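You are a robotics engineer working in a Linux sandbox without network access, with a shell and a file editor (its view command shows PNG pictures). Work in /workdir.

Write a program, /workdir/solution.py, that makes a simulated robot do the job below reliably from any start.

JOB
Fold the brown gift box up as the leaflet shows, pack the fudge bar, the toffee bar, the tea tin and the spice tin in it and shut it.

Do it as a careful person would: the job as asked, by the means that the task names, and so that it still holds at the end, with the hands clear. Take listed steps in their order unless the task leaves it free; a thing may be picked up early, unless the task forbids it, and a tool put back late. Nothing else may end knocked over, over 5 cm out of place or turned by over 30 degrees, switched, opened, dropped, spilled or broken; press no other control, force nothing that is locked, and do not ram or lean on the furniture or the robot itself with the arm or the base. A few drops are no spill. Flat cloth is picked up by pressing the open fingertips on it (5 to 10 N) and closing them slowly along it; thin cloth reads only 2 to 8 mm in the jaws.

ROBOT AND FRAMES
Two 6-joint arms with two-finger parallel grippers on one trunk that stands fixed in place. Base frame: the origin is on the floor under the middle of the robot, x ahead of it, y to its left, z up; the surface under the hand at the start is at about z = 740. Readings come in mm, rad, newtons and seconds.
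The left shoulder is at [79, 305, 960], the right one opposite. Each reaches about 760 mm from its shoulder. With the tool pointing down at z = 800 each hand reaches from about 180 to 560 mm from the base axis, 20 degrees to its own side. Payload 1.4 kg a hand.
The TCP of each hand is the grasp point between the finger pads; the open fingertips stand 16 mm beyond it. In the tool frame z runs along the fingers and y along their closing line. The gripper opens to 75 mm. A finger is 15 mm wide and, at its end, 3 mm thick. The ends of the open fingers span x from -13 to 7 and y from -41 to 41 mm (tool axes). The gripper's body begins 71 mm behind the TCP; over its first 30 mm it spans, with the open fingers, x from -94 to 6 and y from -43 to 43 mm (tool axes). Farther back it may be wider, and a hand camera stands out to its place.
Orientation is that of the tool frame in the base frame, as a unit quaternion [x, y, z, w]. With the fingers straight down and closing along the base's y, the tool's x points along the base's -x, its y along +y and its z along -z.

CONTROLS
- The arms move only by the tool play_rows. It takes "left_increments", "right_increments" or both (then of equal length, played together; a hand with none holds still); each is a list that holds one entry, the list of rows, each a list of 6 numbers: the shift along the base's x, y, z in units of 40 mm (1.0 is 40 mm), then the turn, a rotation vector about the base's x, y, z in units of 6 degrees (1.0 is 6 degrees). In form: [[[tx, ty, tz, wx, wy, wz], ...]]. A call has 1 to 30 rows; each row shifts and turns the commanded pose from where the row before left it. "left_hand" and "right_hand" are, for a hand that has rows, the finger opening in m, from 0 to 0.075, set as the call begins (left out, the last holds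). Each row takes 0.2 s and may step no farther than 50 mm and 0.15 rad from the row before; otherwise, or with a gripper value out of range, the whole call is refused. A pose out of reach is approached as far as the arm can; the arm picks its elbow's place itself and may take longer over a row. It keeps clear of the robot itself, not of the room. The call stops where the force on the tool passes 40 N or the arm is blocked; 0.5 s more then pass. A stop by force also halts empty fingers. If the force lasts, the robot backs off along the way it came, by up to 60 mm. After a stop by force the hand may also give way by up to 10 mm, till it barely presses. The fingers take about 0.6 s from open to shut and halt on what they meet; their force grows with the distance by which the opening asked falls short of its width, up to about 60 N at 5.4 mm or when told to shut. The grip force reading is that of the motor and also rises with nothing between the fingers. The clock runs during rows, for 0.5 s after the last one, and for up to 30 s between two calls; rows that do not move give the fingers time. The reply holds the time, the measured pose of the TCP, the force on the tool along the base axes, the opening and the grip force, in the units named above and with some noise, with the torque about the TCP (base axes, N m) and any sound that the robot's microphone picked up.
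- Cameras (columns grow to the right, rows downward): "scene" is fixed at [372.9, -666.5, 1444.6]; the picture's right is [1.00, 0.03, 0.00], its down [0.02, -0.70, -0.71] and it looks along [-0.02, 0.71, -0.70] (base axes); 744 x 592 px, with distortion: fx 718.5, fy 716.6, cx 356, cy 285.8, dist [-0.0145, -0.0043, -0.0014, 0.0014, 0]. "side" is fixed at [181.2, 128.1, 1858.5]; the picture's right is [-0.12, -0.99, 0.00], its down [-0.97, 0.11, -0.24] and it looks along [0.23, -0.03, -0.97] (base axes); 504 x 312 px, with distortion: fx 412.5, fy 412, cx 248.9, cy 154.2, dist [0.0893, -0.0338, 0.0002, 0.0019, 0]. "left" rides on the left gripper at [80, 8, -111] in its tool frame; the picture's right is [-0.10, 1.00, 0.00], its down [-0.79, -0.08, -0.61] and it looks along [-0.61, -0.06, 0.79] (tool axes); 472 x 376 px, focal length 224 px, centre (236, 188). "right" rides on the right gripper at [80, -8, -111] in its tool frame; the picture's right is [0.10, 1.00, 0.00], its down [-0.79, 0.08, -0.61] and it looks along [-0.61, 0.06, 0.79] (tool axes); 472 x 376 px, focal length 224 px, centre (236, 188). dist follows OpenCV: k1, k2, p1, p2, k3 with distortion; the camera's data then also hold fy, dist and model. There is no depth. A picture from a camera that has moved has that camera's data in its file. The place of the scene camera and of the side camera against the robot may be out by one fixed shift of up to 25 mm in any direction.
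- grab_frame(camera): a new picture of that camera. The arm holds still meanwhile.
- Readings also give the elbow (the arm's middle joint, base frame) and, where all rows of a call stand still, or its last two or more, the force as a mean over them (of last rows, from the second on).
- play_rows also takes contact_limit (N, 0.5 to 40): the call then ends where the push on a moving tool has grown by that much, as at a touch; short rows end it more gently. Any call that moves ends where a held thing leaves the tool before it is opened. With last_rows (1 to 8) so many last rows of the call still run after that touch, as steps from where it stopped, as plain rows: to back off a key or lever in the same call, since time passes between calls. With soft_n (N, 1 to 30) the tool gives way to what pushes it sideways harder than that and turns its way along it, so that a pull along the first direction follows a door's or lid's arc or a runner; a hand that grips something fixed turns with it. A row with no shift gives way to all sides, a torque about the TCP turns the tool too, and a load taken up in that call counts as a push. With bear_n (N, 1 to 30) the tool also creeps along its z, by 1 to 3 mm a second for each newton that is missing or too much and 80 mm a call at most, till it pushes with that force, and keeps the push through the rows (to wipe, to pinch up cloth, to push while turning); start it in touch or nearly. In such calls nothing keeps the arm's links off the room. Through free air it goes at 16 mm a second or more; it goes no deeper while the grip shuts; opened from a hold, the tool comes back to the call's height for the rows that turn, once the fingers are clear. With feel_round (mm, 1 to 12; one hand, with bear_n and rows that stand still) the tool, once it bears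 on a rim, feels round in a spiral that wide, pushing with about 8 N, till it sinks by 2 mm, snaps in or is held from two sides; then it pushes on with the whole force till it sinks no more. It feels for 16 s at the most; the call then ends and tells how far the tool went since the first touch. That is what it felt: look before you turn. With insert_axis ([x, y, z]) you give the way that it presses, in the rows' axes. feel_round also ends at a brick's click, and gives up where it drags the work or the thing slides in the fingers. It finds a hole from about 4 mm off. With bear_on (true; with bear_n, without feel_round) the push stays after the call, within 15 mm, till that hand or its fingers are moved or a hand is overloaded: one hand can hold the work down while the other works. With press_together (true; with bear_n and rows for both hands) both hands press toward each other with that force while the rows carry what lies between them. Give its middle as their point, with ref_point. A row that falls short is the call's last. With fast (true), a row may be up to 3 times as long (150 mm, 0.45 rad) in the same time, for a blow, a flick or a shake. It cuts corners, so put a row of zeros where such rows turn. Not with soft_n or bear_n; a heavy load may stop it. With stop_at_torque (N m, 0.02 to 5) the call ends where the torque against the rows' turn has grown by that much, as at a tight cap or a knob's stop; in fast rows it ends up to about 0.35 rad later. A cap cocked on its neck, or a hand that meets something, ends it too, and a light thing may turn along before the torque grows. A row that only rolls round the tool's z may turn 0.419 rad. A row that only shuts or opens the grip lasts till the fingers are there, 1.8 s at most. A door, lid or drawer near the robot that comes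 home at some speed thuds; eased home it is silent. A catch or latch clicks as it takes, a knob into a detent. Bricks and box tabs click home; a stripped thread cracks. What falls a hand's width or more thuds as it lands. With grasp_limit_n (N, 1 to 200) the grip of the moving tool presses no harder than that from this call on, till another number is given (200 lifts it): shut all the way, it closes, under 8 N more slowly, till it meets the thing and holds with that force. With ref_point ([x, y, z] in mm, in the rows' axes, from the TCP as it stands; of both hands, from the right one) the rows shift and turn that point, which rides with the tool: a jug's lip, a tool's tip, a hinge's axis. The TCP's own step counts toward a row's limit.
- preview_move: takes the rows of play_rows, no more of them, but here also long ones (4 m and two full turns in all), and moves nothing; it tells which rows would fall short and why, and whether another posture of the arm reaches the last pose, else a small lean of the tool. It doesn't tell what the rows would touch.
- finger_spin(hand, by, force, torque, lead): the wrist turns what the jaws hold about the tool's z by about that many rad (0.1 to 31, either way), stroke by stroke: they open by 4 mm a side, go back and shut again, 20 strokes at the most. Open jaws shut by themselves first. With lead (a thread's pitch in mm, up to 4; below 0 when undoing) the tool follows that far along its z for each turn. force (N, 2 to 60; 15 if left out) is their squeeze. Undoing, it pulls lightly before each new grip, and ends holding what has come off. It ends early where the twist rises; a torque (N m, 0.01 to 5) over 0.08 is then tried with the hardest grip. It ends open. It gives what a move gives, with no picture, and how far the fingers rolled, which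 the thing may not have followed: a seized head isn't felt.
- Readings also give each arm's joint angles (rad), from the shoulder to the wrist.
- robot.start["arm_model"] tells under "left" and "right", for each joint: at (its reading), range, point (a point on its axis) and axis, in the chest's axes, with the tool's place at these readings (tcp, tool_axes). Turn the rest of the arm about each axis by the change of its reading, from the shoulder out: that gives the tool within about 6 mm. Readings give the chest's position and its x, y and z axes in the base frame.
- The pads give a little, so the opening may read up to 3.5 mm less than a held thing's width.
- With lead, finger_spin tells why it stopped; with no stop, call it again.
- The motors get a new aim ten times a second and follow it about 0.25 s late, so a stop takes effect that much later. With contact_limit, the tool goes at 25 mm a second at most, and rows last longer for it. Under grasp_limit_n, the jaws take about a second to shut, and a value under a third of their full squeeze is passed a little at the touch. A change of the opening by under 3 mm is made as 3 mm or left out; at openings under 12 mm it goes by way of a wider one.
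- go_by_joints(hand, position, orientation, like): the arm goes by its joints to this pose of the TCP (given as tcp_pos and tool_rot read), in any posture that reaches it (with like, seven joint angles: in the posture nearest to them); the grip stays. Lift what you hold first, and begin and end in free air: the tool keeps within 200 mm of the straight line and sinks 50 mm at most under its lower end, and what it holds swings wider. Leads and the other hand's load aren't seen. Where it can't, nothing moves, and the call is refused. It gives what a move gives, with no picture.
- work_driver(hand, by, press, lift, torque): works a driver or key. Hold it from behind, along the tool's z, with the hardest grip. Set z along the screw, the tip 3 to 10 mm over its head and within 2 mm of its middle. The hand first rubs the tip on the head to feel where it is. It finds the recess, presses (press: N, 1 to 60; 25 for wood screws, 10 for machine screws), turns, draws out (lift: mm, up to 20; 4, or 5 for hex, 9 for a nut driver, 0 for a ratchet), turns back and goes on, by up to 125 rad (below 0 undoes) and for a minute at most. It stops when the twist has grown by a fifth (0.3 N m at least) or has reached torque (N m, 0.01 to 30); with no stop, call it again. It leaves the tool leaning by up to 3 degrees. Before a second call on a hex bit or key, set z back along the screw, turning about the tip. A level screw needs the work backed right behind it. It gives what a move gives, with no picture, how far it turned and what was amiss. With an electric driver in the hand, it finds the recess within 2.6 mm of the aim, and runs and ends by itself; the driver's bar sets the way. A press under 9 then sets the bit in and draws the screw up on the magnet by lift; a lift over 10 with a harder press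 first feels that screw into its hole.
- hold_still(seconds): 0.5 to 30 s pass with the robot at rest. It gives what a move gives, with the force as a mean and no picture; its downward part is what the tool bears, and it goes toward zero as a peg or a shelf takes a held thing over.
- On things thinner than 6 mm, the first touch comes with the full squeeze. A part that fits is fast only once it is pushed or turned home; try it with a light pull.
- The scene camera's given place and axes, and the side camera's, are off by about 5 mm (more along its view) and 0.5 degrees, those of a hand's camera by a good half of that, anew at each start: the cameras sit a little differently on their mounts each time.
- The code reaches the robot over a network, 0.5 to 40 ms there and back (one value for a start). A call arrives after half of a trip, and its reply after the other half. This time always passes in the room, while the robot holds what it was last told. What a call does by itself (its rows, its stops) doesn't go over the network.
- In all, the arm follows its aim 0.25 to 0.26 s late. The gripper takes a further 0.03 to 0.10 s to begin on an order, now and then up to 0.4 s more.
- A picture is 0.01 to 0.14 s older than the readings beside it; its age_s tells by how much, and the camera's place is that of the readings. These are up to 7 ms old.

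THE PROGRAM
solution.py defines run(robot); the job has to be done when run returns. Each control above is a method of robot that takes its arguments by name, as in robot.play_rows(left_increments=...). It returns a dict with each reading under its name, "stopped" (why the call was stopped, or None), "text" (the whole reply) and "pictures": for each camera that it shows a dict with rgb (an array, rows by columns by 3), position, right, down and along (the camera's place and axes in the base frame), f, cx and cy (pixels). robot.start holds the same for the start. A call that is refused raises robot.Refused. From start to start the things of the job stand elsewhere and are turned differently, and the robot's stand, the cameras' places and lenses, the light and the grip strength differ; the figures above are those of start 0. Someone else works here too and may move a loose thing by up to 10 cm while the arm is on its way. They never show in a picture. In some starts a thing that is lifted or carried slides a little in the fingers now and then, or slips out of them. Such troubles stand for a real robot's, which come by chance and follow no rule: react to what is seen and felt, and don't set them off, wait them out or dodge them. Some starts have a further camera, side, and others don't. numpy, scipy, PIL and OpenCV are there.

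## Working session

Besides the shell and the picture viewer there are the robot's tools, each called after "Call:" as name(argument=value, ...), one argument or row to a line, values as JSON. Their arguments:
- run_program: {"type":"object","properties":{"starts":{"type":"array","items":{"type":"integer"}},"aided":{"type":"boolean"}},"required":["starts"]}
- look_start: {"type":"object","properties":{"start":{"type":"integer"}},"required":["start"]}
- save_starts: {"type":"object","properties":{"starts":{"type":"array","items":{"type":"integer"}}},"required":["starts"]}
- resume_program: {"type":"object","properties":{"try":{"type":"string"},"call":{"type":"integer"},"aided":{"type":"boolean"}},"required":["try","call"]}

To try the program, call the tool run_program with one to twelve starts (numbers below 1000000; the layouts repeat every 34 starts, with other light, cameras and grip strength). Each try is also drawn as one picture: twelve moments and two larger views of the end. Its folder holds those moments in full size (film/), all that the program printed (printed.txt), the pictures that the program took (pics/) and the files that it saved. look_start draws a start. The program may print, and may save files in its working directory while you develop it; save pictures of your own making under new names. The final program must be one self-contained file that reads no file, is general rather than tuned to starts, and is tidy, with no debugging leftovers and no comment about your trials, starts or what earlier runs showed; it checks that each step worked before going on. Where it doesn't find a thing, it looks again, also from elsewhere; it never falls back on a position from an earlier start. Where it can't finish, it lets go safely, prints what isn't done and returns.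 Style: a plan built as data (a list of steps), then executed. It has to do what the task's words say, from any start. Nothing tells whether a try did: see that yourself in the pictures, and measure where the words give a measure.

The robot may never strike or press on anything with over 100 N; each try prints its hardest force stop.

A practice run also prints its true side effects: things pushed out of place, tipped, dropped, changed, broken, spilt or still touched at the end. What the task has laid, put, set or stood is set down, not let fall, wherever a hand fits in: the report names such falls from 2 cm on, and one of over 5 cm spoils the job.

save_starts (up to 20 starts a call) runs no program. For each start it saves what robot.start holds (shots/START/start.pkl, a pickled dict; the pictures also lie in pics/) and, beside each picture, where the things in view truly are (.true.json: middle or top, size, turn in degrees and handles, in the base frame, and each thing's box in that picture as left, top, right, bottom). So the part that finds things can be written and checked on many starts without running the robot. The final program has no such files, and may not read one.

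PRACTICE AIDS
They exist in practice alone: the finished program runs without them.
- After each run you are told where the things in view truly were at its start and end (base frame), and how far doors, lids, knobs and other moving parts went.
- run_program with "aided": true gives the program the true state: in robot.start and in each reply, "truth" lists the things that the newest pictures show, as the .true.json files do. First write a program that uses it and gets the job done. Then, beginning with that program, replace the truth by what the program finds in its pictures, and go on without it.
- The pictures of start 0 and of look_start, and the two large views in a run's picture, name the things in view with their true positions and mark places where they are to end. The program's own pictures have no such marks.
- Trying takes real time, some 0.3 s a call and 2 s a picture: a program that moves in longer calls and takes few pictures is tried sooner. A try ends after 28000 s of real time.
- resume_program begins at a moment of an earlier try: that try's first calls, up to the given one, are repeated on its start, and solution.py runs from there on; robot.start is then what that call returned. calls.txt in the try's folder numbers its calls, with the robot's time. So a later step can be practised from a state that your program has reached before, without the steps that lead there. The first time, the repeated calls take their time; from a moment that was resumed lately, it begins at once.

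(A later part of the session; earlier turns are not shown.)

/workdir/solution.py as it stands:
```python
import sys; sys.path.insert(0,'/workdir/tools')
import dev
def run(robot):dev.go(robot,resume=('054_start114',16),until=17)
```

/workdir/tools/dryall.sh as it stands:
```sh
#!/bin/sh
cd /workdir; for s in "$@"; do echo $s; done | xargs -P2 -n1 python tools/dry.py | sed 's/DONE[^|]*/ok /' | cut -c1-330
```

```bash
cd /workdir && cat src/d_fold.py
```

```text
# ---------------------------------------------------------------- folding

ENDS = {'front': -1, 'lid': 1}
SIDE_HOLDS = [('lid', 35), ('front', -25), ('lid', 55), ('front', -55), ('lid', 0), ('front', 0)]
FRONT = ('front wall', 'wall top', 'inner wall')
FRONT_STATES = [(90, 90, 90), (52, 50, 42), (20, 40, 30), (45, 15, 5), (22, 0, 0)]
LID_UP, LID_DOWN = [(30, 0), (46, 20), (48, 46), (70, 40)], [(88, 68), (88, 80), (88, 91)]
BLANK_MIDDLE, BLANK_RADIUS = 70, 170
NEAREST_STAND = 360
Pin = namedtuple('Pin', 'y tilt lean')


def ray(angle):
    return np.array([cos(angle), 0, sin(angle)])


def spring_back(angle):
    """The angle that a crease keeps after it has been folded so far."""
    return 0.585 * (angle - 12)


def width_of(panel):
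    return (np.subtract(PANELS[panel].outline, PANELS[panel].crease) @ PANELS[panel].out).max()


def on_lid(back, lid, along):
    """A point on the outside of the lid, in the axes of the back crease."""
    return UP * CARD / 2 + 51 * ray(back) + along * ray(back + lid) + 4 * ray(back + lid - 90)


def bends(panel, *angles):
    return [{panel: angle} for angle in angles]


class Folding:
    """The hand work on the card. The 'front' hand works at the front wall's end of the box, the 'lid' hand at the other."""

    def site(self, origin, out, along):
        """Axes on the table at a place of the blank."""
        return self.box @ frame(np.array([[*out, 0], [*along, 0], UP]).T, (*origin, 0))

    def crease(self, panel, hand=None, at=0):
        """Axes on a crease: x outward over the panel, y along the crease toward the hand's camera."""
        (x, y), out = PANELS[panel].crease, PANELS[panel].out
        return self.site((x, at), out, (0, ENDS[hand])) if out[0] else self.site((at, y), out, (-1, 0))

    def stand(self, x, aside=100):
        """The pose in which the box lies across in front of the robot, with the middle of its floor at x."""
        return frame(np.diag([1, self.mirror, 1]), (x, -self.mirror * aside, TABLE))

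    def rim(self):
        return place_each((self.box @ panel_poses(self.angles))[RIM_PANEL], RIM)

    def travel(self, arm, goal, grip=None):
        self.hands.travel(arm, goal, max(70, self.rim()[:, 2].max() - TABLE + 25), grip)

    def park(self, *arms):
        for arm in arms:
            goal = way(on_table(330, arm.side * 320, 90 - 70 * arm.side), (0, 0, 190), lean=20)
            shift, spin = gap(arm.goal.pose, goal.pose)
            if norm(shift) > 45 or norm(spin) > 0.3:
                self.hands.travel(arm, goal, 190, grip=75)

    def approach(self, arm, goal, grip):
        """Goes to a goal that is given in terms of the box's place, until the box is seen to be still there."""
        for _ in range(3):
            aim = goal()
            self.travel(arm, arm.nearest(aim), grip)
            self.look(arm, pinned=self.other(arm).goal.wrench.any())
            if norm(gap(aim.pose, goal().pose)[0]) < 20:
                return
        raise Trouble('the box does not stay put')

    def pry(self, arm, crease, width, strokes, load):
        """Raises the edge of a flat panel: one fingertip pins the card, the other bites the edge and rolls up.

        Gives the narrowest opening that the jaws came to.
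        """
        move, foot, openings = self.hands.move, width - 69, [75]

        def stance(roll, opening=75, press=0, brace=0, share=0.0):
            return way(crease, (foot, 0, CARD), roll, 0, opening / 2, (-brace, 0, -press), opening * share)

        def stroke(first, roll, bite):
            share = 0.12 if first else 0.02
            move(arm, stance(first, 75, load, 1, share), grip=75, swing=6)
            move(arm, [stance(first, 75, load, 2, share), stance(first, 69, load, bite / 2, share)], grip=0, grasp_limit_n=bite, rest=1)
            for angle in range(8, roll + 1, 8):
                goal = stance(angle, arm.width - 2, load, bite / 2)
                if arm.width > 45 and arm.margin([goal]) > 3:
                    move(arm, goal, swing=2.7)
            openings.append(arm.width)
            move(arm, stance(np.degrees(np.arcsin(crease[:3, 0] @ arm.goal.pose[:3, 2])), 70, load, 2), grip=70)

        move(arm, way(crease, (width - 32, 0, 15)), step=15)
        move(arm, stance(-2.5), step=6)
        with suppress(Trouble):
            for first, (roll, bite) in zip((-2.5, 0), strokes):
                stroke(first, roll, bite)
        move(arm, stance(0), swing=6, grip=75)
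        return min(openings)

    def pinch(self, panel, hand, at, lean=0):
        """Shuts the jaws on a raised panel, which stands it up between them; gives the hand's way for each angle of the fold.

        On a shallow panel the fingers point a little inward, so that its edge does not slip off the outer one.
        """
        arm, move, shallow = self.arm(hand), self.hands.move, self.angles[panel] < 35
        edge = width_of(panel) * cos(self.angles[panel])
        middle, end = (edge - 26, 8) if shallow else (0.6 * edge, 0)

        def astride(tilt, height=0, share=1.0):
            low = 4 + 7 * sin(lean) - 30 * sin(share * tilt)
            return way(self.crease(panel, hand, at), (end + share * (middle - end), 0, low + height), share * tilt, lean)

        tilt = next((t for t in range(-10 if shallow else 0, 0, 2) if arm.margin([astride(t, 20), astride(t)]) > 6), 0)
        self.approach(arm, lambda: astride(0, 60), 75)
        move(arm, [astride(tilt, 20), astride(tilt, 5)])
        move(arm, astride(tilt))
        move(arm, [astride(tilt, 0, share) for share in (1, 1, 0.8, 0.4, 0)], grip=0, rest=2)
        crease = self.crease(panel, hand, at)
        for _ in range(2):
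            if arm.width > 3.5:
                move(arm, way(crease, (end, 0, arm.tip(crease)[2]), lean=lean, force=(0, 0, -2)))
        require(0.8 < arm.width < 5, f'the {panel} is not between the fingers')
        move(arm, way(crease, (0, 0, arm.tip(crease)[2]), lean=lean, force=(0, 0, -4)))
        reach, self.angles[panel] = arm.tip(crease)[2], max(self.angles[panel], spring_back(90))
        return lambda by, press=4: way(self.crease(panel, hand, at), reach * ray(by) + UP * 2 * (press == 0), by - 90, lean,
                                       force=(0, 0, -press))

    def choose_hold(self, panel, holds):
        """The first hand and place along a panel's crease that are well within reach; draws the box nearer if there are none."""
        def margin(hold):
            arm, crease = self.arm(hold[0]), self.crease(panel, *hold)
            goals = [way(crease, (25, 0, 20)), way(crease, (0, 0, 4))]
            if self.angles[panel] < 15:
                goals += [way(crease, (-18, 0, CARD), roll, 0, 37 - roll / 3, (-roll / 5, 0, -22)) for roll in (-3, 24)]
            return min(arm.margin(goals), (80 + arm.side * crease[1, 3]) / 4, 7)

        for _ in range(4):
            if max(map(margin, holds)) > 3:
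                return max(holds, key=margin)
            self.draw_near()
        raise Trouble(f'the {panel} is out of reach')

    def draw_near(self):
        """Slides and turns the box some way toward where it is worked on, with fingertips that press on its floor or lid."""
        options = []
        for arm, y, lean in product(self.hands.arms, (-35, 25, 170, 235), (10, 30, 50)):
            spot = place(self.box, (0, y, 0))
            site, shift = on_table(*spot[:2], heading(spot - arm.base) + 90), place(self.stand(400), (0, y, 0)) - spot
            toward, length = unit(shift) @ site[:3, :3], np.clip(norm(shift), 20, 110)
            stages = ((0, 25, 0, 0), (0, 5, 0, 0), (0, 5, 0, 7), (10, 5, 4.5, 7), (length, 5, 4.5, 7), (length, 5, 0, 0), (length, 30, 0, 0))
            path = [way(site, toward * far + UP * height, lean=lean, force=toward * pull - UP * press) for far, height, pull, press in stages]
            if arm.margin(path, 0) > 4:
                options.append((norm(shift) - lean - norm(spot - arm.base) / 4, arm, path, y, unit(shift) * (length - 15)))
        require(options, 'the box is out of reach')
        _, arm, path, y, shift = max(options, key=lambda option: option[0])
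        self.park(self.other(arm))
        self.travel(arm, path[0], 0)
        self.hands.move(arm, path[1:], step=8)
        lever, spot = self.box[:3, 1] * (y - BLANK_MIDDLE), frame(origin=(0, y, 0))
        swing = np.degrees(np.cross(lever, shift)[2] / (lever @ lever + BLANK_RADIUS ** 2))
        self.box = nudged(self.box @ spot, (*shift[:2], swing)) @ inverse(spot)
        self.travel(arm, arm.nearest(Way(frame(origin=UP * 80) @ path[-1].pose)))
        self.look(arm)

    def drag(self, arm, hold, goal):
        start, path = self.box, []
        for share in np.linspace(0, 1, 5):
            self.box = between(start, goal, share)
            path.append(hold())
        self.hands.move(arm, path, step=15, swing=4)

    def grip_tray(self, at):
        """Takes the locked tray by the top of its near side, above the sweets; gives the hand's way for each tilt of the tray."""
        arm = self.arm('front')

        def held(angle, press=3, height=34):
            crease = self.crease('back wall')
            grip = way(self.crease('near side', 'front', at), (0, 0, height), lean=lean, force=(0, 0, -press))
            return Way(crease @ frame(turn((0, 1, 0), angle)) @ inverse(crease) @ grip.pose, grip.wrench)

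        for lean in 50, 35, 20, 5:
            if arm.margin([held(0), held(0, 0, 70)], 40) > 3:
                break
        self.park(self.other(arm))
        self.approach(arm, lambda: held(0, 0, 75), 40)
        self.hands.move(arm, held(0, 0))
        self.hands.move(arm, grip=0, rest=3)
        require(0.8 < arm.width < 5, 'the near side is not between the fingers')
        return held

    def shift_box(self, x, aside=100):
        """Slides the box back to where it is worked on, if it has left that place."""
        shift, spin = gap(self.box, self.stand(x, aside))
        if abs(shift[0]) < 14 and abs(shift[1]) < 25 and np.degrees(norm(spin)) < 5:
            return
        if self.angles['inner wall'] == 90:
            hand, at, held = 'front', -20, self.grip_tray(-20)
            self.drag(self.arm(hand), lambda: held(0, 0), self.stand(x, aside))
        else:
            hand, at = self.choose_hold('near side', SIDE_HOLDS[1:])
            self.park(self.other(self.arm(hand)))
            bent = self.pinch('near side', hand, at)
            self.drag(self.arm(hand), lambda: bent(90, 0), self.stand(x, aside))
        self.hands.move(self.arm(hand), grip=40, rest=2)
        self.inspect(hand, at)

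    def gauge(self, panel, hand, at, steep):
        """Measures how far a panel stands up: from above if it may be steep, from further in if it is shallow."""
        arm = self.arm(hand)
        self.park(self.other(arm))
        self.travel(arm, arm.nearest(way(self.crease(panel, hand, at), (-35 if steep else -135, 0, 85))), 75)
        self.look(arm, [bends(panel, 15, 45, 65) if steep else bends(panel, 4, 20)])
        if steep and self.angles[panel] < 38:
            self.gauge(panel, hand, at, False)

    def fold_panel(self, panel, holds, angle, folded_at, left_at):
        """Pries a panel up, folds it so far over that it stays up, and slides the box to where it is needed next."""
        if self.doubts:
            self.gauge(panel, *self.choose_hold(panel, holds), True)
        self.doubts = [bends(panel, 4, 20, 45, 65)]
        for attempt in range(6):
            if self.angles['near side'] > 35 and self.box[0, 3] < NEAREST_STAND:
                self.shift_box(378)
            hand, at = self.choose_hold(panel, holds)
            arm, width = self.arm(hand), width_of(panel)
            self.park(self.other(arm))
            if self.angles[panel] > 17 - attempt:
                break
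            self.approach(arm, lambda: way(self.crease(panel, hand, at), (width - 32, 0, 60)), 75)
            strokes = [(16, 12), (32, 10)] if self.angles[panel] < 7 else [(40, 10)]
            narrowest = self.pry(arm, self.crease(panel, hand, at), width, strokes, 25 if attempt else 22)
            self.gauge(panel, hand, at, narrowest < 44)
        bent = self.pinch(panel, hand, at)
        self.drag(arm, lambda: bent(90, 0), self.stand(folded_at))
        angle = next((by for by in range(angle, 90, -3) if arm.margin([bent(90), bent(by)], 0) > 3), 90)
        self.hands.move(arm, [bent(by) for by in np.linspace(90, angle, 6)], swing=6, rest=1)
        path, self.angles[panel] = [bent(by) for by in np.linspace(angle, 90, 4)], spring_back(angle)
        self.box = self.stand(left_at)
        self.hands.move(arm, [*path, bent(90, 0)], swing=7, step=15)
        self.hands.move(arm, grip=40, rest=2)
        self.gauge(panel, hand, at, True)
        require(self.angles[panel] > spring_back(angle) - 18, f'the {panel} does not stay up')

    def pin(self, hand, y, tilt, lean):
        """Lets the other hand pin the card to the table, with shut fingers that lean away from this hand."""
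        arm, end = self.other(self.arm(hand)), ENDS[hand]
        self.travel(self.arm(hand), way(self.site((0, y + 170 * end), (1, 0), (0, end)), (0, 0, 90), lean=25))
        site = self.site((0, y), (0, end), (-1, 0))
        self.travel(arm, way(site, (0, 0, 25), tilt, lean), 0)
        self.hands.move(arm, [way(site, (0, 0, 5), tilt, lean, force=(0, 0, -press)) for press in (0, 16)], step=8)

    def press_over(self, panel, hand, at, angle, push, lean):
        """Presses a raised panel over with the fingertips, harder and harder, until it has reached an angle."""
        arm, width, rest = self.arm(hand), width_of(panel), self.angles[panel]
        radius, corner = width - 12, np.array([3, 0, CARD / 2 + 7 * sin(lean)])
        self.approach(arm, lambda: way(self.crease(panel, hand, at), (width * cos(rest) + 18, 0, 75), lean=lean), 0)
        crease = self.crease(panel, hand, at)

        def against(by, force=0.0):
            return way(crease, radius * ray(by) + CARD / 2 * ray(by - 90) + corner, lean=lean, force=ray(by + 88) * force)

        def reached():
            return heading((arm.tip(crease) - corner)[::2]) % 360 + 2

        self.hands.move(arm, way(crease, (width * cos(rest) + 18, 0, radius * sin(rest)), lean=lean))
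        self.hands.move(arm, [against(by, np.clip((by - rest) / 90, 0, 0.55) * push) for by in (min(rest, 80), 85, 100, 115, 130)]
                        + [against(138, push)], step=10)
        for force in push * np.arange(4, 9) / 3:
            before = reached()
            self.hands.move(arm, against(min(angle, before + 6), force), rest=1)
            if before > angle - 4:
                break
        self.angles[panel] = spring_back(min(angle, reached()))
        self.hands.move(arm, [against(by) for by in (135, 110, 80)], step=15)

    def sweep_ear(self, ear, hand):
        """Sweeps an ear round its crease, well past square. It is pushed low and far out, so that the side stays put."""
        arm, side, end = self.arm(hand), PANELS[PANELS[ear].parent].out[0], ENDS[hand]
        rest, wall = min(0, self.angles[ear]), self.angles[PANELS[ear].parent]

        def hinge():
            return self.site((side * 85, end * 75.8), (-side, 0), (0, end))

        def sweep(angle, tilt, push=0.0):
            radius, inward, height = (np.interp(angle, (0, 40, 90, 140), v) for v in ((45, 46, 43, 40), (0, 2, 0, -3), (18, 20, 23, 23)))
            point = (radius * sin(angle) + inward - 5 * cos(angle), radius * cos(angle) + np.interp(angle, (0, 30), (3, 7)), height)
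            return way(hinge(), point, np.interp(angle, (50, 130), (tilt, 0)), 36, force=(push * cos(angle), -push * sin(angle), 0))

        def outside(tilt, height=18):
            return way(hinge(), (58 * sin(rest) - 40 * cos(wall) - 18, 58 * cos(rest) - 9, height), tilt * (side < 0), 36)

        tilt = next((t for t in range(20, 0, -4) if arm.margin([outside(t), sweep(0, t)], 0) > 4), 0)
        self.approach(arm, lambda: outside(tilt, 72), 0)
        self.hands.move(arm, arm.nearest(outside(tilt)), step=15)
        self.hands.move(arm, [sweep(angle, tilt, 0.5 + angle / 120) for angle in np.linspace(0, 166, 8)], step=18, rest=1)
        self.hands.move(arm, [sweep(angle, 0) for angle in range(135, 59, -25)], step=20)
        self.angles[ear] = spring_back(162)

    def square_up(self, panels, hand, pin, at, stroke, *details):
        """Works on some panels, while the other hand pins the card, until they are seen to stay about square."""
        edges = [PANELS[panel].parent for panel in panels if panel.endswith('ear')] + list(panels)
        self.inspect(hand, at, edges=edges)
        for least in 80, 78, 72:
            slack = [panel for panel in panels if self.angles[panel] < least]
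            if slack:
                self.shift_box(390)
                self.pin(hand, *pin)
                for panel in slack:
                    stroke(self, panel, hand, *details)
                self.inspect(hand, at, edges=edges)
        require(min(self.angles[panel] for panel in panels) > 65, 'a panel does not stay folded')

    def straighten(self, side):
        """Pinches a side, which the work on its ears has pushed outward, upright again."""
        arm = self.arm('front')
        self.shift_box(390)
        self.park(self.other(arm))
        self.hands.move(arm, self.pinch(side, 'front', -25)(94), rest=1)
        self.hands.move(arm, grip=40, rest=2)
        self.inspect('front', -75, edges=[side])
        require(self.angles[side] > 72, f'the {side} does not stay up')

    def start_front(self):
        """Tips the box onto its front wall, which the table then bends up far enough for a finger to get under it."""
        arm = self.arm('front')
        self.shift_box(390)
        self.park(self.other(arm))
        held, crease = self.pinch('near side', 'front', -25, -5)(88, 3), self.crease('front wall')
        path = [Way(crease @ frame(turn((0, 1, 0), angle)) @ inverse(crease) @ held.pose, held.wrench) for angle in range(0, 61, 15)]
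        self.hands.move(arm, path, swing=7.5, rest=1)
        self.hands.move(arm, path[-2::-1], swing=7.5)
        self.hands.move(arm, grip=40, rest=2)
        self.angles['front wall'] = 20
        self.inspect('front', -170, [bends('front wall', 5, 25)])
        require(self.angles['front wall'] > 11, 'the front wall does not stay up')

    def roll_front(self):
        """Scoops the front wall up and rolls the inner wall over the ears, with the other finger behind the front wall."""
        arm, move, crease = self.arm('front'), self.hands.move, self.crease('front wall')
        wall, bend = self.angles['front wall'], np.clip(self.angles['wall top'] + self.angles['inner wall'], 0, 125)

        def scoop(angle):
            return way(crease, 88 * ray(angle), np.interp(angle, (40, 80), (-45, -30)), force=ray(angle + 90) * min(2, angle / 25))

        def over(wall, bend, push, clear=CARD / 2):
            point = 52.4 * ray(wall) + 6.7 * ray(wall + min(bend, 100)) + 35 * ray(wall + bend) + clear * ray(wall + bend - 90)
            return way(crease, point, np.interp(bend, (100, 150), (-30, 0)), shift=25, force=ray(wall + bend + 90) * push)

        if wall + bend < 62:
            self.travel(arm, way(crease, (125, 0, 60), -45), 0)
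            move(arm, way(crease, (112, 0, 14), -45))
            move(arm, [scoop(angle) for angle in range(10, 71, 20)] + [way(crease, (28, 0, 68), -30)], step=14)
            move(arm, grip=50, rest=1)
        else:
            self.travel(arm, over(wall, bend, 0, 20), 50)
            move(arm, [over(angle, bend, 1.5) for angle in np.linspace(wall, 85, 4)], step=8)
        move(arm, over(90, bend, 2.5))
        move(arm, [over(90, by, 4.5 + by / 100) for by in np.linspace(bend, 150, 7)[1:]], step=6, swing=4)

    def seat_tabs(self):
        """Squeezes the inner wall against the front wall, low down, and slides its tabs down into their slots."""
        arm, move, crease = self.arm('front'), self.hands.move, self.crease('front wall')
        for tilt, widest in (-4, 11), (-8, 12), (0, 14), (-8, 14):
            move(arm, [way(crease, (-9, 0, 18)), way(crease, (-9, 0, 10))], grip=28, step=6)
            move(arm, way(crease, (-5, 0, 17), tilt), grip=0, step=3, rest=2)
            if 5 < arm.width < widest:
                move(arm, way(crease, (-4, 0, 15), 4, force=(6, 0, 0)), grip=0, grasp_limit_n=11, rest=2)
                move(arm, way(crease, (-4, 0, 10), 4, force=(6, 0, -22)), step=0.5, rest=2)
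                move(arm, way(crease, (-4, 0, 8), 2))
            if self.has_clicked():
                break
        move(arm, way(crease, (-6, 0, 8)), grip=24 if self.has_clicked() else 75)
        move(arm, [way(crease, (-6, 0, 70)), way(crease, (25, 0, 100))], step=15)

    def has_clicked(self):
        return 'click' in self.hands.heard

    def looks_rolled_in(self, y):
        self.inspect('front', y, self.doubts)
        return self.angles['front wall'] > 78 and sum(self.angles[panel] for panel in FRONT) > 235

    def lock_front(self):
        if not (self.has_clicked() or self.doubts and self.looks_rolled_in(-180) and self.looks_rolled_in(-110)):
            self.doubts = [[dict(zip(FRONT, state)) for state in FRONT_STATES]]
            self.shift_box(390)
            self.pin('front', 5, 30, 15)
            self.roll_front()
            self.seat_tabs()
            require(self.has_clicked(), 'the tabs have not clicked home')
        self.doubts = []
        self.angles.update(dict.fromkeys([*FRONT, 'near side', 'far side', 'near front ear', 'far front ear'], 90))
        self.inspect('front', -110)
        arm, top = self.arm('front'), self.site((0, -73), (1, 0), (0, -1))
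        self.hands.move(arm, way(top, (0, 0, 68)))
        self.hands.move(arm, [way(top, (0, 0, 54), force=(0, 0, -press)) for press in (0, 24)], step=5, rest=2)
        height = arm.tip(top)[2]
        self.hands.move(arm, [way(top, (0, 0, 54)), way(top, (0, 0, 80))])
        require(abs(height - 53) < 9, 'the front wall is not pressed home')

    def raise_back(self):
        """Tips the tray onto its back wall, which the table thus folds up, and sets it down where both hands reach it."""
        arm, move = self.arm('front'), self.hands.move
        self.doubts = [bends('back wall', 5, 20, 35, 50)]
        self.shift_box(388)
        held = self.grip_tray(20)

        def tipped(angle, press):
            self.box = self.stand(385, 100 + 1.7 * angle)
            return held(angle, press)

        move(arm, [tipped(0, 0), *[tipped(angle, 3) for angle in range(11, 89, 11)]], swing=7, rest=4)
        move(arm, [tipped(angle, 1) for angle in range(77, -1, -11)], swing=7)
        self.box, self.angles['back wall'] = self.stand(385, 30), 32
        move(arm, held(0, 0))
        move(arm, grip=40, rest=2)
        self.inspect('front', -20, self.doubts)
        require(self.angles['back wall'] > 20, 'the back wall does not stay up')

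    def swing_lid(self):
        """Pushes the lid up and over with one finger; the other one ends behind the back wall, as a brace."""
        arm, holder, move = self.arm('lid'), self.arm('front'), self.hands.move
        crease, rest = self.crease('back wall'), self.angles['back wall']

        def behind(back, lid, along, tilt, torque=170):
            return way(crease, on_lid(back, lid, along), tilt, shift=35, force=ray(back + lid + 100) * torque / along)

        corner = on_lid(rest, self.angles['lid'], 148)
        self.hands.travel(holder, way(crease, (-150, 0, 70), 55), height=90, grip=0)
        move(holder, [way(crease, (-150, 0, 52), 55, force=(0, 0, -press)) for press in (0, 12)], step=8)
        self.hands.travel(arm, way(crease, corner + (35, 0, -22), -20, shift=35), height=corner[2] + 75, grip=70)
        path = [behind(back, 0, 126, np.interp(back, (50, 90), (-30, -45)), 130) for back in range(90, int(rest) + 15, -15)]
        path += [way(crease, corner + (-8, 0, -22), -20, shift=35)]
        move(arm, path[::-1] + [behind(90, lid, along, -45) for lid, along in ((10, 80), (22, 52), (36, 50), (50, 50))], step=18)
        move(holder, [Way(holder.goal.pose), way(crease, (-175, 0, 70), 55), way(crease, (-195, 0, 110), 45)])
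        move(arm, behind(90, 65, 50, -45), step=5, rest=1)
        self.angles.update({'back wall': 90, 'lid': 65})
        self.look(holder, [bends('lid', 42, 62)], pinned=True)
        if self.angles['lid'] < 52:
            move(arm, [behind(90, 30, 50, -45, 0), way(crease, (140, 0, 90), -30, shift=35)], step=15)
            self.angles.update({'back wall': 46, 'lid': 20})
            raise Trouble('a wing does not go in')

    def tuck_flap(self):
        """Straddles the lid's corner, so that one finger steers the flap in behind the front wall, and presses the lid home."""
        arm, brace, move, crease = self.arm('front'), self.arm('lid'), self.hands.move, self.crease('back wall')
        lid, self.angles['flap'] = self.angles['lid'], 90

        def fork(lid, inward, push=0, press=0, rise=0):
            return way(crease, on_lid(90, lid, 148 - inward) + UP * (rise - 3), 22, shift=-18.5, force=(push, 0, -press))

        def behind(lid, press):
            return way(crease, on_lid(90, lid, 52), -36, shift=35, force=(0, 0, -press))

        move(arm, [fork(lid, -35, rise=35), fork(lid, 15, rise=35)], grip=37)
        move(arm, [fork(lid, 15), fork(65, 15, 0, 1), fork(66, 32, 5, 1.5)], step=6, rest=1)
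        move(arm, fork(79, 30, 4, 3), step=6, rest=1)
        move(brace, behind(82, 6))
        move(arm, [fork(79, 22), fork(79, 5, rise=35)], step=10)
        move(brace, behind(90, 14), rest=1)
        move(arm, way(crease, (-135, 0, 85), 30), grip=0)
        move(arm, [way(crease, (-132, 0, 56), 30, force=(0, 0, -press)) for press in (2, 18)], step=8, rest=2)
        move(arm, [way(crease, (-132, 0, height), 30) for height in (56, 120)])
        move(brace, [behind(90, 0), Way(frame(origin=UP * 70) @ behind(90, 0).pose)])
        self.angles['lid'] = 90

    def is_shut(self):
        """Measures the lid, which is down if it hides the sweets. Its green print could pass for the tea tin."""
        arm = self.overlook('front', -40)
        picture = self.picture(arm)
        shown = [self.holds(found.site) for name in SWEETS if name != 'tea tin' for found in sight_sweet(picture, SWEETS[name])]
        down = self.angles['flap'] == 90 and not any(shown)
        self.look(arm, [[{'back wall': back, 'lid': lid} for back, lid in (LID_DOWN if down else LID_UP)]])
        return down and self.angles['back wall'] + self.angles['lid'] > 170

    def shut_lid(self):
        if not self.is_shut():
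            self.shift_box(385, 30)
            self.swing_lid()
            self.tuck_flap()
            require(self.is_shut(), 'the lid does not stay shut')
```

```bash
cd /workdir && export OMP_NUM_THREADS=1 && sh tools/dryall.sh 8 9 2>&1 | tail -5; cp solution.py tools/stub.py; cp core.py solution.py && python -m pyflakes solution.py 2>&1 | head; grep -n "open(\|pickle\|/workdir" solution.py
```

```text
9 | 41
8 | 41
python3.13: No module named pyflakes
```

Call:
run_program(
  starts=[200,201,202,203,204,205,206,207,208,209,210,211],
)

```text
start 200: the program ran to its end; ended at 928 s after 592 calls; force stops 1, the hardest at 40 N; side effects: none; picture: runs/057_start200/film.png
truly, at the start (base frame, mm): brown gift box middle [481.0, -158.0, 741.0], turned 25.0 degrees; fudge bar middle [454.0, 221.0, 751.0], turned -146.0 degrees; brown gift box inside top [481.0, -156.0, 743.0], turned 25.0 degrees; toffee bar middle [404.0, -383.0, 751.0], turned 66.0 degrees; tea tin middle [366.0, 258.0, 751.0], turned 105.0 degrees; spice tin middle [684.0, -438.0, 751.0], turned 112.0 degrees; brown gift box left lid wing middle [304.0, -11.0, 741.0], turned to 0.0 degrees (shut 90.0, open 0.0); brown gift box lid flap middle [355.0, 113.0, 741.0], turned to 0.0 degrees (shut 90.0, open 0.0); brown gift box lid middle [395.0, 27.0, 741.0], turned to 0.0 degrees (shut 90.0, open 0.0); brown gift box left back ear middle [338.0, -109.0, 741.0], turned to 0.0 degrees (shut 90.0, open 0.0); brown gift box back wall middle [437.0, -63.0, 741.0], turned to -0.0 degrees (shut 90.0, open 0.0); brown gift box right lid wing middle [484.0, 72.0, 741.0], turned to 0.0 degrees (shut 90.0, open 0.0); brown gift box left side middle [382.0, -204.0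, 741.0], turned to -0.0 degrees (shut 90.0, open 0.0); brown gift box right back ear middle [537.0, -17.0, 741.0], turned to 0.0 degrees (shut 90.0, open 0.0); brown gift box left front ear middle [426.0, -299.0, 741.0], turned to -0.0 degrees (shut 90.0, open 0.0); brown gift box right side middle [581.0, -112.0, 741.0], turned to -0.0 degrees (shut 90.0, open 0.0)
truly, at the end (base frame, mm): brown gift box middle [387.0, -38.0, 741.0], turned -1.0 degrees; fudge bar middle [425.0, -2.0, 754.0], turned 89.0 degrees; brown gift box inside top [387.0, -36.0, 743.0], turned -1.0 degrees; toffee bar middle [350.0, -63.0, 754.0], turned 89.0 degrees; tea tin middle [353.0, 5.0, 754.0], turned 35.0 degrees; spice tin middle [423.0, -69.0, 754.0], turned -142.0 degrees; brown gift box wall top middle [386.0, -114.0, 793.0], turned to 86.5 degrees (shut 90.0, open 0.0); brown gift box left front ear middle [332.0, -113.0, 766.0], turned to 89.6 degrees (shut 90.0, open 0.0); brown gift box front wall middle [386.0, -117.0, 767.0], turned to 89.5 degrees (shut 90.0, open 0.0); brown gift box inner wall middle [386.0, -110.0, 768.0], turned to 92.7 degrees (shut 90.0, open 0.0); brown gift box lid flap middle [386.0, -105.0, 772.0], turned to 87.4 degrees (shut 90.0, open 0.0); brown gift box right front ear middle [441.0, -114.0, 767.0], turned to 89.6 degrees (shut 90.0, open 0.0); brown gift box left back ear middle [334.0, 39.0, 766.0], turned to 89.5 degrees (shut 90.0, open 0.0); brown gift box back wall middle [388.0, 43.0, 767.0], turned to 87.5 degrees (shut 90.0, open 0.0); brown gift box lid middle [387.0, -31.0, 793.0], turned to 92.2 degrees (shut 90.0, open 0.0); brown gift box left lid wing middle [309.0, -33.0, 773.0], turned to 92.9 degrees (shut 90.0, open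 0.0)
truly, parts that move: brown gift box left lid wing turns from 90 (shut) to 0 (open) degrees: 0 at the start, 0 to 172 on the way, 92.9 at the end; brown gift box lid flap turns from 90 (shut) to 0 (open) degrees: 0 at the start, 0 to 127.3 on the way, 87.4 at the end; brown gift box lid turns from 90 (shut) to 0 (open) degrees: 0 at the start, -2.1 to 92.2 on the way, 92.2 at the end; brown gift box left back ear turns from 90 (shut) to 0 (open) degrees: 0 at the start, -77.1 to 171.9 on the way, 89.5 at the end; brown gift box back wall turns from 90 (shut) to 0 (open) degrees: -0 at the start, -1.8 to 90.6 on the way, 87.5 at the end; brown gift box right lid wing turns from 90 (shut) to 0 (open) degrees: 0 at the start, 0 to 172 on the way, 92.9 at the end; brown gift box left side turns from 90 (shut) to 0 (open) degrees: -0 at the start, -0 to 160.8 on the way, 91.5 at the end; brown gift box right back ear turns from 90 (shut) to 0 (open) degrees: 0 at the start, -75.3 to 157.8 on the way, 89.4 at the end
The box is folded, packed and shut.

start 201: the program ran to its end; ended at 914 s after 585 calls; force stops 1, the hardest at 40 N; side effects: none; picture: runs/057_start201/film.png
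truly, at the start (base frame, mm): brown gift box middle [443.0, -77.0, 741.0], turned -156.0 degrees; fudge bar middle [290.0, 290.0, 751.0], turned 106.0 degrees; brown gift box inside top [444.0, -79.0, 743.0], turned -156.0 degrees; toffee bar middle [432.0, -444.0, 751.0], turned -179.0 degrees; tea tin middle [267.0, 110.0, 751.0], turned -142.0 degrees; spice tin middle [526.0, -572.0, 751.0], turned -21.0 degrees; brown gift box right back ear middle [385.0, -217.0, 741.0], turned to 0.0 degrees (shut 90.0, open 0.0); brown gift box right front ear middle [300.0, -26.0, 741.0], turned to -0.0 degrees (shut 90.0, open 0.0); brown gift box right lid wing middle [436.0, -307.0, 741.0], turned to 0.0 degrees (shut 90.0, open 0.0); brown gift box inner wall middle [377.0, 71.0, 741.0], turned to -0.0 degrees (shut 90.0, open 0.0); brown gift box wall top middle [389.0, 45.0, 741.0], turned to -0.0 degrees (shut 90.0, open 0.0); brown gift box right side middle [343.0, -122.0, 741.0], turned to -0.0 degrees (shut 90.0, open 0.0); brown gift box front wall middle [401.0, 18.0, 741.0], turned to -0.0 degrees (shut 90.0, open 0.0); brown gift box back wall middle [485.0, -173.0, 741.0], turned to -0.0 degrees (shut 90.0, open 0.0); brown gift box lid middle [526.0, -264.0, 741.0], turned to 0.0 degrees (shut 90.0, open 0.0); brown gift box left front ear middle [501.0, 63.0, 741.0], turned to -0.0 degrees (shut 90.0, open 0.0)
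truly, at the end (base frame, mm): brown gift box middle [385.0, 27.0, 741.0], turned -180.0 degrees; fudge bar middle [346.0, 59.0, 754.0], turned 90.0 degrees; brown gift box inside top [385.0, 26.0, 743.0], turned -180.0 degrees; toffee bar middle [418.0, -1.0, 754.0], turned -90.0 degrees; tea tin middle [421.0, 63.0, 754.0], turned 170.0 degrees; spice tin middle [347.0, -12.0, 754.0], turned 99.0 degrees; brown gift box wall top middle [384.0, 103.0, 793.0], turned to 89.9 degrees (shut 90.0, open 0.0); brown gift box right front ear middle [330.0, 103.0, 767.0], turned to 89.6 degrees (shut 90.0, open 0.0); brown gift box front wall middle [384.0, 107.0, 767.0], turned to 89.4 degrees (shut 90.0, open 0.0); brown gift box lid flap middle [384.0, 95.0, 773.0], turned to 87.8 degrees (shut 90.0, open 0.0); brown gift box inner wall middle [384.0, 100.0, 767.0], turned to 89.3 degrees (shut 90.0, open 0.0); brown gift box left front ear middle [439.0, 104.0, 767.0], turned to 89.6 degrees (shut 90.0, open 0.0); brown gift box right back ear middle [330.0, -49.0, 767.0], turned to 89.5 degrees (shut 90.0, open 0.0); brown gift box back wall middle [386.0, -53.0, 767.0], turned to 87.5 degrees (shut 90.0, open 0.0); brown gift box lid middle [385.0, 20.0, 793.0], turned to 91.7 degrees (shut 90.0, open 0.0); brown gift box left back ear middle [441.0, -48.0, 767.0], turned to 89.4 degrees (shut 90.0, open 0.0)
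truly, parts that move: brown gift box right back ear turns from 90 (shut) to 0 (open) degrees: 0 at the start, -78.1 to 171.9 on the way, 89.5 at the end; brown gift box right front ear turns from 90 (shut) to 0 (open) degrees: -0 at the start, -78.1 to 169.9 on the way, 89.6 at the end; brown gift box right lid wing turns from 90 (shut) to 0 (open) degrees: 0 at the start, 0 to 172 on the way, 92.1 at the end; brown gift box inner wall turns from 90 (shut) to 0 (open) degrees: -0 at the start, -0 to 108 on the way, 89.3 at the end; brown gift box wall top turns from 90 (shut) to 0 (open) degrees: -0 at the start, -0 to 97.7 on the way, 89.9 at the end; brown gift box right side turns from 90 (shut) to 0 (open) degrees: -0 at the start, -0 to 161.1 on the way, 90.5 at the end; brown gift box front wall turns from 90 (shut) to 0 (open) degrees: -0 at the start, -0 to 90.5 on the way, 89.4 at the end; brown gift box back wall turns from 90 (shut) to 0 (open) degrees: -0 at the start, -1.7 to 90.5 on the way, 87.5 at the end
lock the front wall: the left hand was held up
pack the spice tin: the spice tin is not between the fingers
The box is folded, packed and shut.

start 202: the program ran to its end; ended at 881 s after 568 calls; force stops 0; side effects: none; picture: runs/057_start202/film.png
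truly, at the start (base frame, mm): brown gift box middle [392.0, 22.0, 741.0], turned 170.0 degrees; fudge bar middle [337.0, 372.0, 751.0], turned -130.0 degrees; brown gift box inside top [392.0, 20.0, 743.0], turned 170.0 degrees; toffee bar middle [591.0, -284.0, 751.0], turned 40.0 degrees; tea tin middle [390.0, 271.0, 751.0], turned 16.0 degrees; spice tin middle [385.0, -361.0, 751.0], turned 137.0 degrees; brown gift box lid middle [357.0, -179.0, 741.0], turned to 0.0 degrees (shut 90.0, open 0.0); brown gift box lid flap middle [340.0, -273.0, 741.0], turned to 0.0 degrees (shut 90.0, open 0.0); brown gift box right lid wing middle [259.0, -165.0, 741.0], turned to 0.0 degrees (shut 90.0, open 0.0); brown gift box left lid wing middle [454.0, -200.0, 741.0], turned to 0.0 degrees (shut 90.0, open 0.0); brown gift box back wall middle [374.0, -81.0, 741.0], turned to -0.0 degrees (shut 90.0, open 0.0); brown gift box right back ear middle [266.0, -62.0, 741.0], turned to 0.0 degrees (shut 90.0, open 0.0); brown gift box left back ear middle [482.0, -100.0, 741.0], turned to 0.0 degrees (shut 90.0, open 0.0); brown gift box right front ear middle [302.0, 144.0, 741.0], turned to -0.0 degrees (shut 90.0, open 0.0); brown gift box right side middle [284.0, 41.0, 741.0], turned to -0.0 degrees (shut 90.0, open 0.0); brown gift box front wall middle [410.0, 125.0, 741.0], turned to -0.0 degrees (shut 90.0, open 0.0)
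truly, at the end (base frame, mm): brown gift box middle [386.0, 32.0, 741.0], turned -179.0 degrees; fudge bar middle [347.0, 62.0, 754.0], turned 91.0 degrees; brown gift box inside top [386.0, 30.0, 743.0], turned -179.0 degrees; toffee bar middle [420.0, 1.0, 754.0], turned 91.0 degrees; tea tin middle [420.0, 70.0, 754.0], turned -68.0 degrees; spice tin middle [350.0, -8.0, 754.0], turned -120.0 degrees; brown gift box wall top middle [385.0, 108.0, 793.0], turned to 89.1 degrees (shut 90.0, open 0.0); brown gift box right front ear middle [330.0, 107.0, 767.0], turned to 89.6 degrees (shut 90.0, open 0.0); brown gift box front wall middle [385.0, 111.0, 767.0], turned to 89.4 degrees (shut 90.0, open 0.0); brown gift box inner wall middle [385.0, 104.0, 767.0], turned to 90.1 degrees (shut 90.0, open 0.0); brown gift box lid flap middle [385.0, 99.0, 773.0], turned to 87.7 degrees (shut 90.0, open 0.0); brown gift box left front ear middle [439.0, 108.0, 767.0], turned to 89.6 degrees (shut 90.0, open 0.0); brown gift box right back ear middle [331.0, -45.0, 767.0], turned to 89.5 degrees (shut 90.0, open 0.0); brown gift box back wall middle [387.0, -48.0, 767.0], turned to 87.5 degrees (shut 90.0, open 0.0); brown gift box lid middle [386.0, 25.0, 793.0], turned to 91.9 degrees (shut 90.0, open 0.0); brown gift box right lid wing middle [307.0, 27.0, 774.0], turned to 93.1 degrees (shut 90.0, open 0.0)
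truly, parts that move: brown gift box lid turns from 90 (shut) to 0 (open) degrees: 0 at the start, -2.4 to 92.1 on the way, 91.9 at the end; brown gift box lid flap turns from 90 (shut) to 0 (open) degrees: 0 at the start, 0 to 134.2 on the way, 87.7 at the end; brown gift box right lid wing turns from 90 (shut) to 0 (open) degrees: 0 at the start, 0 to 172 on the way, 93.1 at the end; brown gift box left lid wing turns from 90 (shut) to 0 (open) degrees: 0 at the start, 0 to 172 on the way, 93 at the end; brown gift box back wall turns from 90 (shut) to 0 (open) degrees: -0 at the start, -1.9 to 90.5 on the way, 87.5 at the end; brown gift box right back ear turns from 90 (shut) to 0 (open) degrees: 0 at the start, -77.2 to 168.9 on the way, 89.5 at the end; brown gift box left back ear turns from 90 (shut) to 0 (open) degrees: 0 at the start, -76.7 to 164.1 on the way, 89.4 at the end; brown gift box right front ear turns from 90 (shut) to 0 (open) degrees: -0 at the start, -77.3 to 170.4 on the way, 89.6 at the end
The box is folded, packed and shut.

start 203: the program ran to its end; ended at 882 s after 571 calls; force stops 0; side effects: none; picture: runs/057_start203/film.png
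truly, at the start (base frame, mm): brown gift box middle [447.0, -149.0, 741.0], turned 17.0 degrees; fudge bar middle [290.0, 205.0, 751.0], turned 177.0 degrees; brown gift box inside top [447.0, -147.0, 743.0], turned 17.0 degrees; toffee bar middle [212.0, -143.0, 751.0], turned 128.0 degrees; tea tin middle [267.0, 280.0, 751.0], turned -176.0 degrees; spice tin middle [227.0, -434.0, 751.0], turned -93.0 degrees; brown gift box left lid wing middle [293.0, 22.0, 741.0], turned to 0.0 degrees (shut 90.0, open 0.0); brown gift box left front ear middle [372.0, -281.0, 741.0], turned to -0.0 degrees (shut 90.0, open 0.0); brown gift box left side middle [342.0, -180.0, 741.0], turned to -0.0 degrees (shut 90.0, open 0.0); brown gift box lid middle [389.0, 47.0, 741.0], turned to 0.0 degrees (shut 90.0, open 0.0); brown gift box left back ear middle [313.0, -80.0, 741.0], turned to 0.0 degrees (shut 90.0, open 0.0); brown gift box lid flap middle [362.0, 138.0, 741.0], turned to 0.0 degrees (shut 90.0, open 0.0); brown gift box front wall middle [477.0, -250.0, 741.0], turned to -0.0 degrees (shut 90.0, open 0.0); brown gift box back wall middle [418.0, -49.0, 741.0], turned to -0.0 degrees (shut 90.0, open 0.0); brown gift box wall top middle [485.0, -277.0, 741.0], turned to -0.0 degrees (shut 90.0, open 0.0); brown gift box inner wall middle [493.0, -304.0, 741.0], turned to -0.0 degrees (shut 90.0, open 0.0)
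truly, at the end (base frame, mm): brown gift box middle [386.0, -33.0, 741.0], turned 0.0 degrees; fudge bar middle [419.0, 0.0, 754.0], turned 90.0 degrees; brown gift box inside top [386.0, -31.0, 743.0], turned 0.0 degrees; toffee bar middle [347.0, -64.0, 754.0], turned -90.0 degrees; tea tin middle [347.0, 8.0, 754.0], turned 153.0 degrees; spice tin middle [419.0, -69.0, 754.0], turned 46.0 degrees; brown gift box wall top middle [385.0, -109.0, 793.0], turned to 88.8 degrees (shut 90.0, open 0.0); brown gift box left front ear middle [330.0, -108.0, 767.0], turned to 89.6 degrees (shut 90.0, open 0.0); brown gift box front wall middle [385.0, -112.0, 767.0], turned to 89.4 degrees (shut 90.0, open 0.0); brown gift box lid flap middle [385.0, -100.0, 774.0], turned to 88.0 degrees (shut 90.0, open 0.0); brown gift box inner wall middle [385.0, -105.0, 768.0], turned to 90.4 degrees (shut 90.0, open 0.0); brown gift box right front ear middle [440.0, -109.0, 767.0], turned to 89.6 degrees (shut 90.0, open 0.0); brown gift box left back ear middle [330.0, 44.0, 767.0], turned to 89.4 degrees (shut 90.0, open 0.0); brown gift box back wall middle [386.0, 48.0, 767.0], turned to 87.4 degrees (shut 90.0, open 0.0); brown gift box lid middle [386.0, -25.0, 794.0], turned to 91.6 degrees (shut 90.0, open 0.0); brown gift box left lid wing middle [306.0, -28.0, 774.0], turned to 90.8 degrees (shut 90.0, open 0.0)
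truly, parts that move: brown gift box left lid wing turns from 90 (shut) to 0 (open) degrees: 0 at the start, 0 to 172 on the way, 90.8 at the end; brown gift box left front ear turns from 90 (shut) to 0 (open) degrees: -0 at the start, -77.2 to 170 on the way, 89.6 at the end; brown gift box left side turns from 90 (shut) to 0 (open) degrees: -0 at the start, -0 to 160.8 on the way, 89.6 at the end; brown gift box lid turns from 90 (shut) to 0 (open) degrees: 0 at the start, -2.3 to 92.1 on the way, 91.6 at the end; brown gift box left back ear turns from 90 (shut) to 0 (open) degrees: 0 at the start, -77.1 to 168 on the way, 89.4 at the end; brown gift box lid flap turns from 90 (shut) to 0 (open) degrees: 0 at the start, 0 to 134.4 on the way, 88 at the end; brown gift box front wall turns from 90 (shut) to 0 (open) degrees: -0 at the start, -0 to 90.5 on the way, 89.4 at the end; brown gift box back wall turns from 90 (shut) to 0 (open) degrees: -0 at the start, -1.8 to 90.5 on the way, 87.4 at the end
The box is folded, packed and shut.

start 204: the program ran to its end; ended at 981 s after 624 calls; force stops 0; side effects: none; picture: runs/057_start204/film.png
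truly, at the start (base frame, mm): brown gift box middle [383.0, 165.0, 741.0], turned -34.0 degrees; fudge bar middle [574.0, 563.0, 751.0], turned -112.0 degrees; brown gift box inside top [384.0, 167.0, 743.0], turned -34.0 degrees; toffee bar middle [362.0, -268.0, 751.0], turned 152.0 degrees; tea tin middle [342.0, 511.0, 751.0], turned 132.0 degrees; spice tin middle [546.0, -61.0, 751.0], turned 29.0 degrees; brown gift box inner wall middle [291.0, 31.0, 741.0], turned to -0.0 degrees (shut 90.0, open 0.0); brown gift box wall top middle [307.0, 55.0, 741.0], turned to -0.0 degrees (shut 90.0, open 0.0); brown gift box front wall middle [324.0, 79.0, 741.0], turned to -0.0 degrees (shut 90.0, open 0.0); brown gift box right front ear middle [414.0, 17.0, 741.0], turned to -0.0 degrees (shut 90.0, open 0.0); brown gift box left front ear middle [233.0, 140.0, 741.0], turned to -0.0 degrees (shut 90.0, open 0.0); brown gift box left side middle [292.0, 227.0, 741.0], turned to -0.0 degrees (shut 90.0, open 0.0); brown gift box left back ear middle [351.0, 313.0, 741.0], turned to 0.0 degrees (shut 90.0, open 0.0); brown gift box right side middle [473.0, 103.0, 741.0], turned to -0.0 degrees (shut 90.0, open 0.0); brown gift box back wall middle [442.0, 252.0, 741.0], turned to -0.0 degrees (shut 90.0, open 0.0); brown gift box left lid wing middle [418.0, 392.0, 741.0], turned to 0.0 degrees (shut 90.0, open 0.0)
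truly, at the end (base frame, mm): brown gift box middle [384.0, -27.0, 741.0], turned 0.0 degrees; fudge bar middle [419.0, 4.0, 754.0], turned 90.0 degrees; brown gift box inside top [384.0, -25.0, 743.0], turned 0.0 degrees; toffee bar middle [345.0, -58.0, 754.0], turned -90.0 degrees; tea tin middle [348.0, 14.0, 754.0], turned 8.0 degrees; spice tin middle [419.0, -67.0, 754.0], turned 81.0 degrees; brown gift box wall top middle [384.0, -103.0, 793.0], turned to 89.7 degrees (shut 90.0, open 0.0); brown gift box left front ear middle [329.0, -103.0, 767.0], turned to 89.6 degrees (shut 90.0, open 0.0); brown gift box front wall middle [384.0, -106.0, 767.0], turned to 89.4 degrees (shut 90.0, open 0.0); brown gift box inner wall middle [384.0, -99.0, 767.0], turned to 89.5 degrees (shut 90.0, open 0.0); brown gift box lid flap middle [384.0, -94.0, 773.0], turned to 87.8 degrees (shut 90.0, open 0.0); brown gift box left back ear middle [329.0, 49.0, 767.0], turned to 89.5 degrees (shut 90.0, open 0.0); brown gift box back wall middle [384.0, 54.0, 767.0], turned to 87.5 degrees (shut 90.0, open 0.0); brown gift box lid middle [384.0, -19.0, 793.0], turned to 91.8 degrees (shut 90.0, open 0.0); brown gift box right back ear middle [440.0, 49.0, 767.0], turned to 89.4 degrees (shut 90.0, open 0.0); brown gift box left lid wing middle [305.0, -23.0, 774.0], turned to 92.6 degrees (shut 90.0, open 0.0)
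truly, parts that move: brown gift box inner wall turns from 90 (shut) to 0 (open) degrees: -0 at the start, -0 to 109 on the way, 89.5 at the end; brown gift box wall top turns from 90 (shut) to 0 (open) degrees: -0 at the start, -0.1 to 97.9 on the way, 89.7 at the end; brown gift box front wall turns from 90 (shut) to 0 (open) degrees: -0 at the start, -0 to 90.5 on the way, 89.4 at the end; brown gift box right front ear turns from 90 (shut) to 0 (open) degrees: -0 at the start, -73.2 to 172 on the way, 89.6 at the end; brown gift box left front ear turns from 90 (shut) to 0 (open) degrees: -0 at the start, -74.8 to 169 on the way, 89.6 at the end; brown gift box left side turns from 90 (shut) to 0 (open) degrees: -0 at the start, -0 to 160.1 on the way, 90.3 at the end; brown gift box left back ear turns from 90 (shut) to 0 (open) degrees: 0 at the start, -74.8 to 171.8 on the way, 89.5 at the end; brown gift box right side turns from 90 (shut) to 0 (open) degrees: -0 at the start, -0 to 159.9 on the way, 89.7 at the end
make room: the right hand was held up
The box is folded, packed and shut.

start 205: the program ran to its end; ended at 948 s after 607 calls; force stops 0; side effects: none; picture: runs/057_start205/film.png
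truly, at the start (base frame, mm): brown gift box middle [458.0, -47.0, 741.0], turned 164.0 degrees; fudge bar middle [434.0, 311.0, 751.0], turned -178.0 degrees; brown gift box inside top [457.0, -49.0, 743.0], turned 164.0 degrees; toffee bar middle [523.0, -346.0, 751.0], turned 19.0 degrees; tea tin middle [653.0, 342.0, 751.0], turned 160.0 degrees; spice tin middle [677.0, -462.0, 751.0], turned -175.0 degrees; brown gift box right front ear middle [381.0, 84.0, 741.0], turned to -0.0 degrees (shut 90.0, open 0.0); brown gift box right side middle [352.0, -17.0, 741.0], turned to -0.0 degrees (shut 90.0, open 0.0); brown gift box front wall middle [486.0, 54.0, 741.0], turned to -0.0 degrees (shut 90.0, open 0.0); brown gift box wall top middle [494.0, 81.0, 741.0], turned to -0.0 degrees (shut 90.0, open 0.0); brown gift box inner wall middle [502.0, 109.0, 741.0], turned to -0.0 degrees (shut 90.0, open 0.0); brown gift box right back ear middle [324.0, -118.0, 741.0], turned to 0.0 degrees (shut 90.0, open 0.0); brown gift box lid flap middle [376.0, -335.0, 741.0], turned to 0.0 degrees (shut 90.0, open 0.0); brown gift box back wall middle [429.0, -148.0, 741.0], turned to -0.0 degrees (shut 90.0, open 0.0); brown gift box left front ear middle [592.0, 24.0, 741.0], turned to -0.0 degrees (shut 90.0, open 0.0); brown gift box left side middle [563.0, -77.0, 741.0], turned to -0.0 degrees (shut 90.0, open 0.0)
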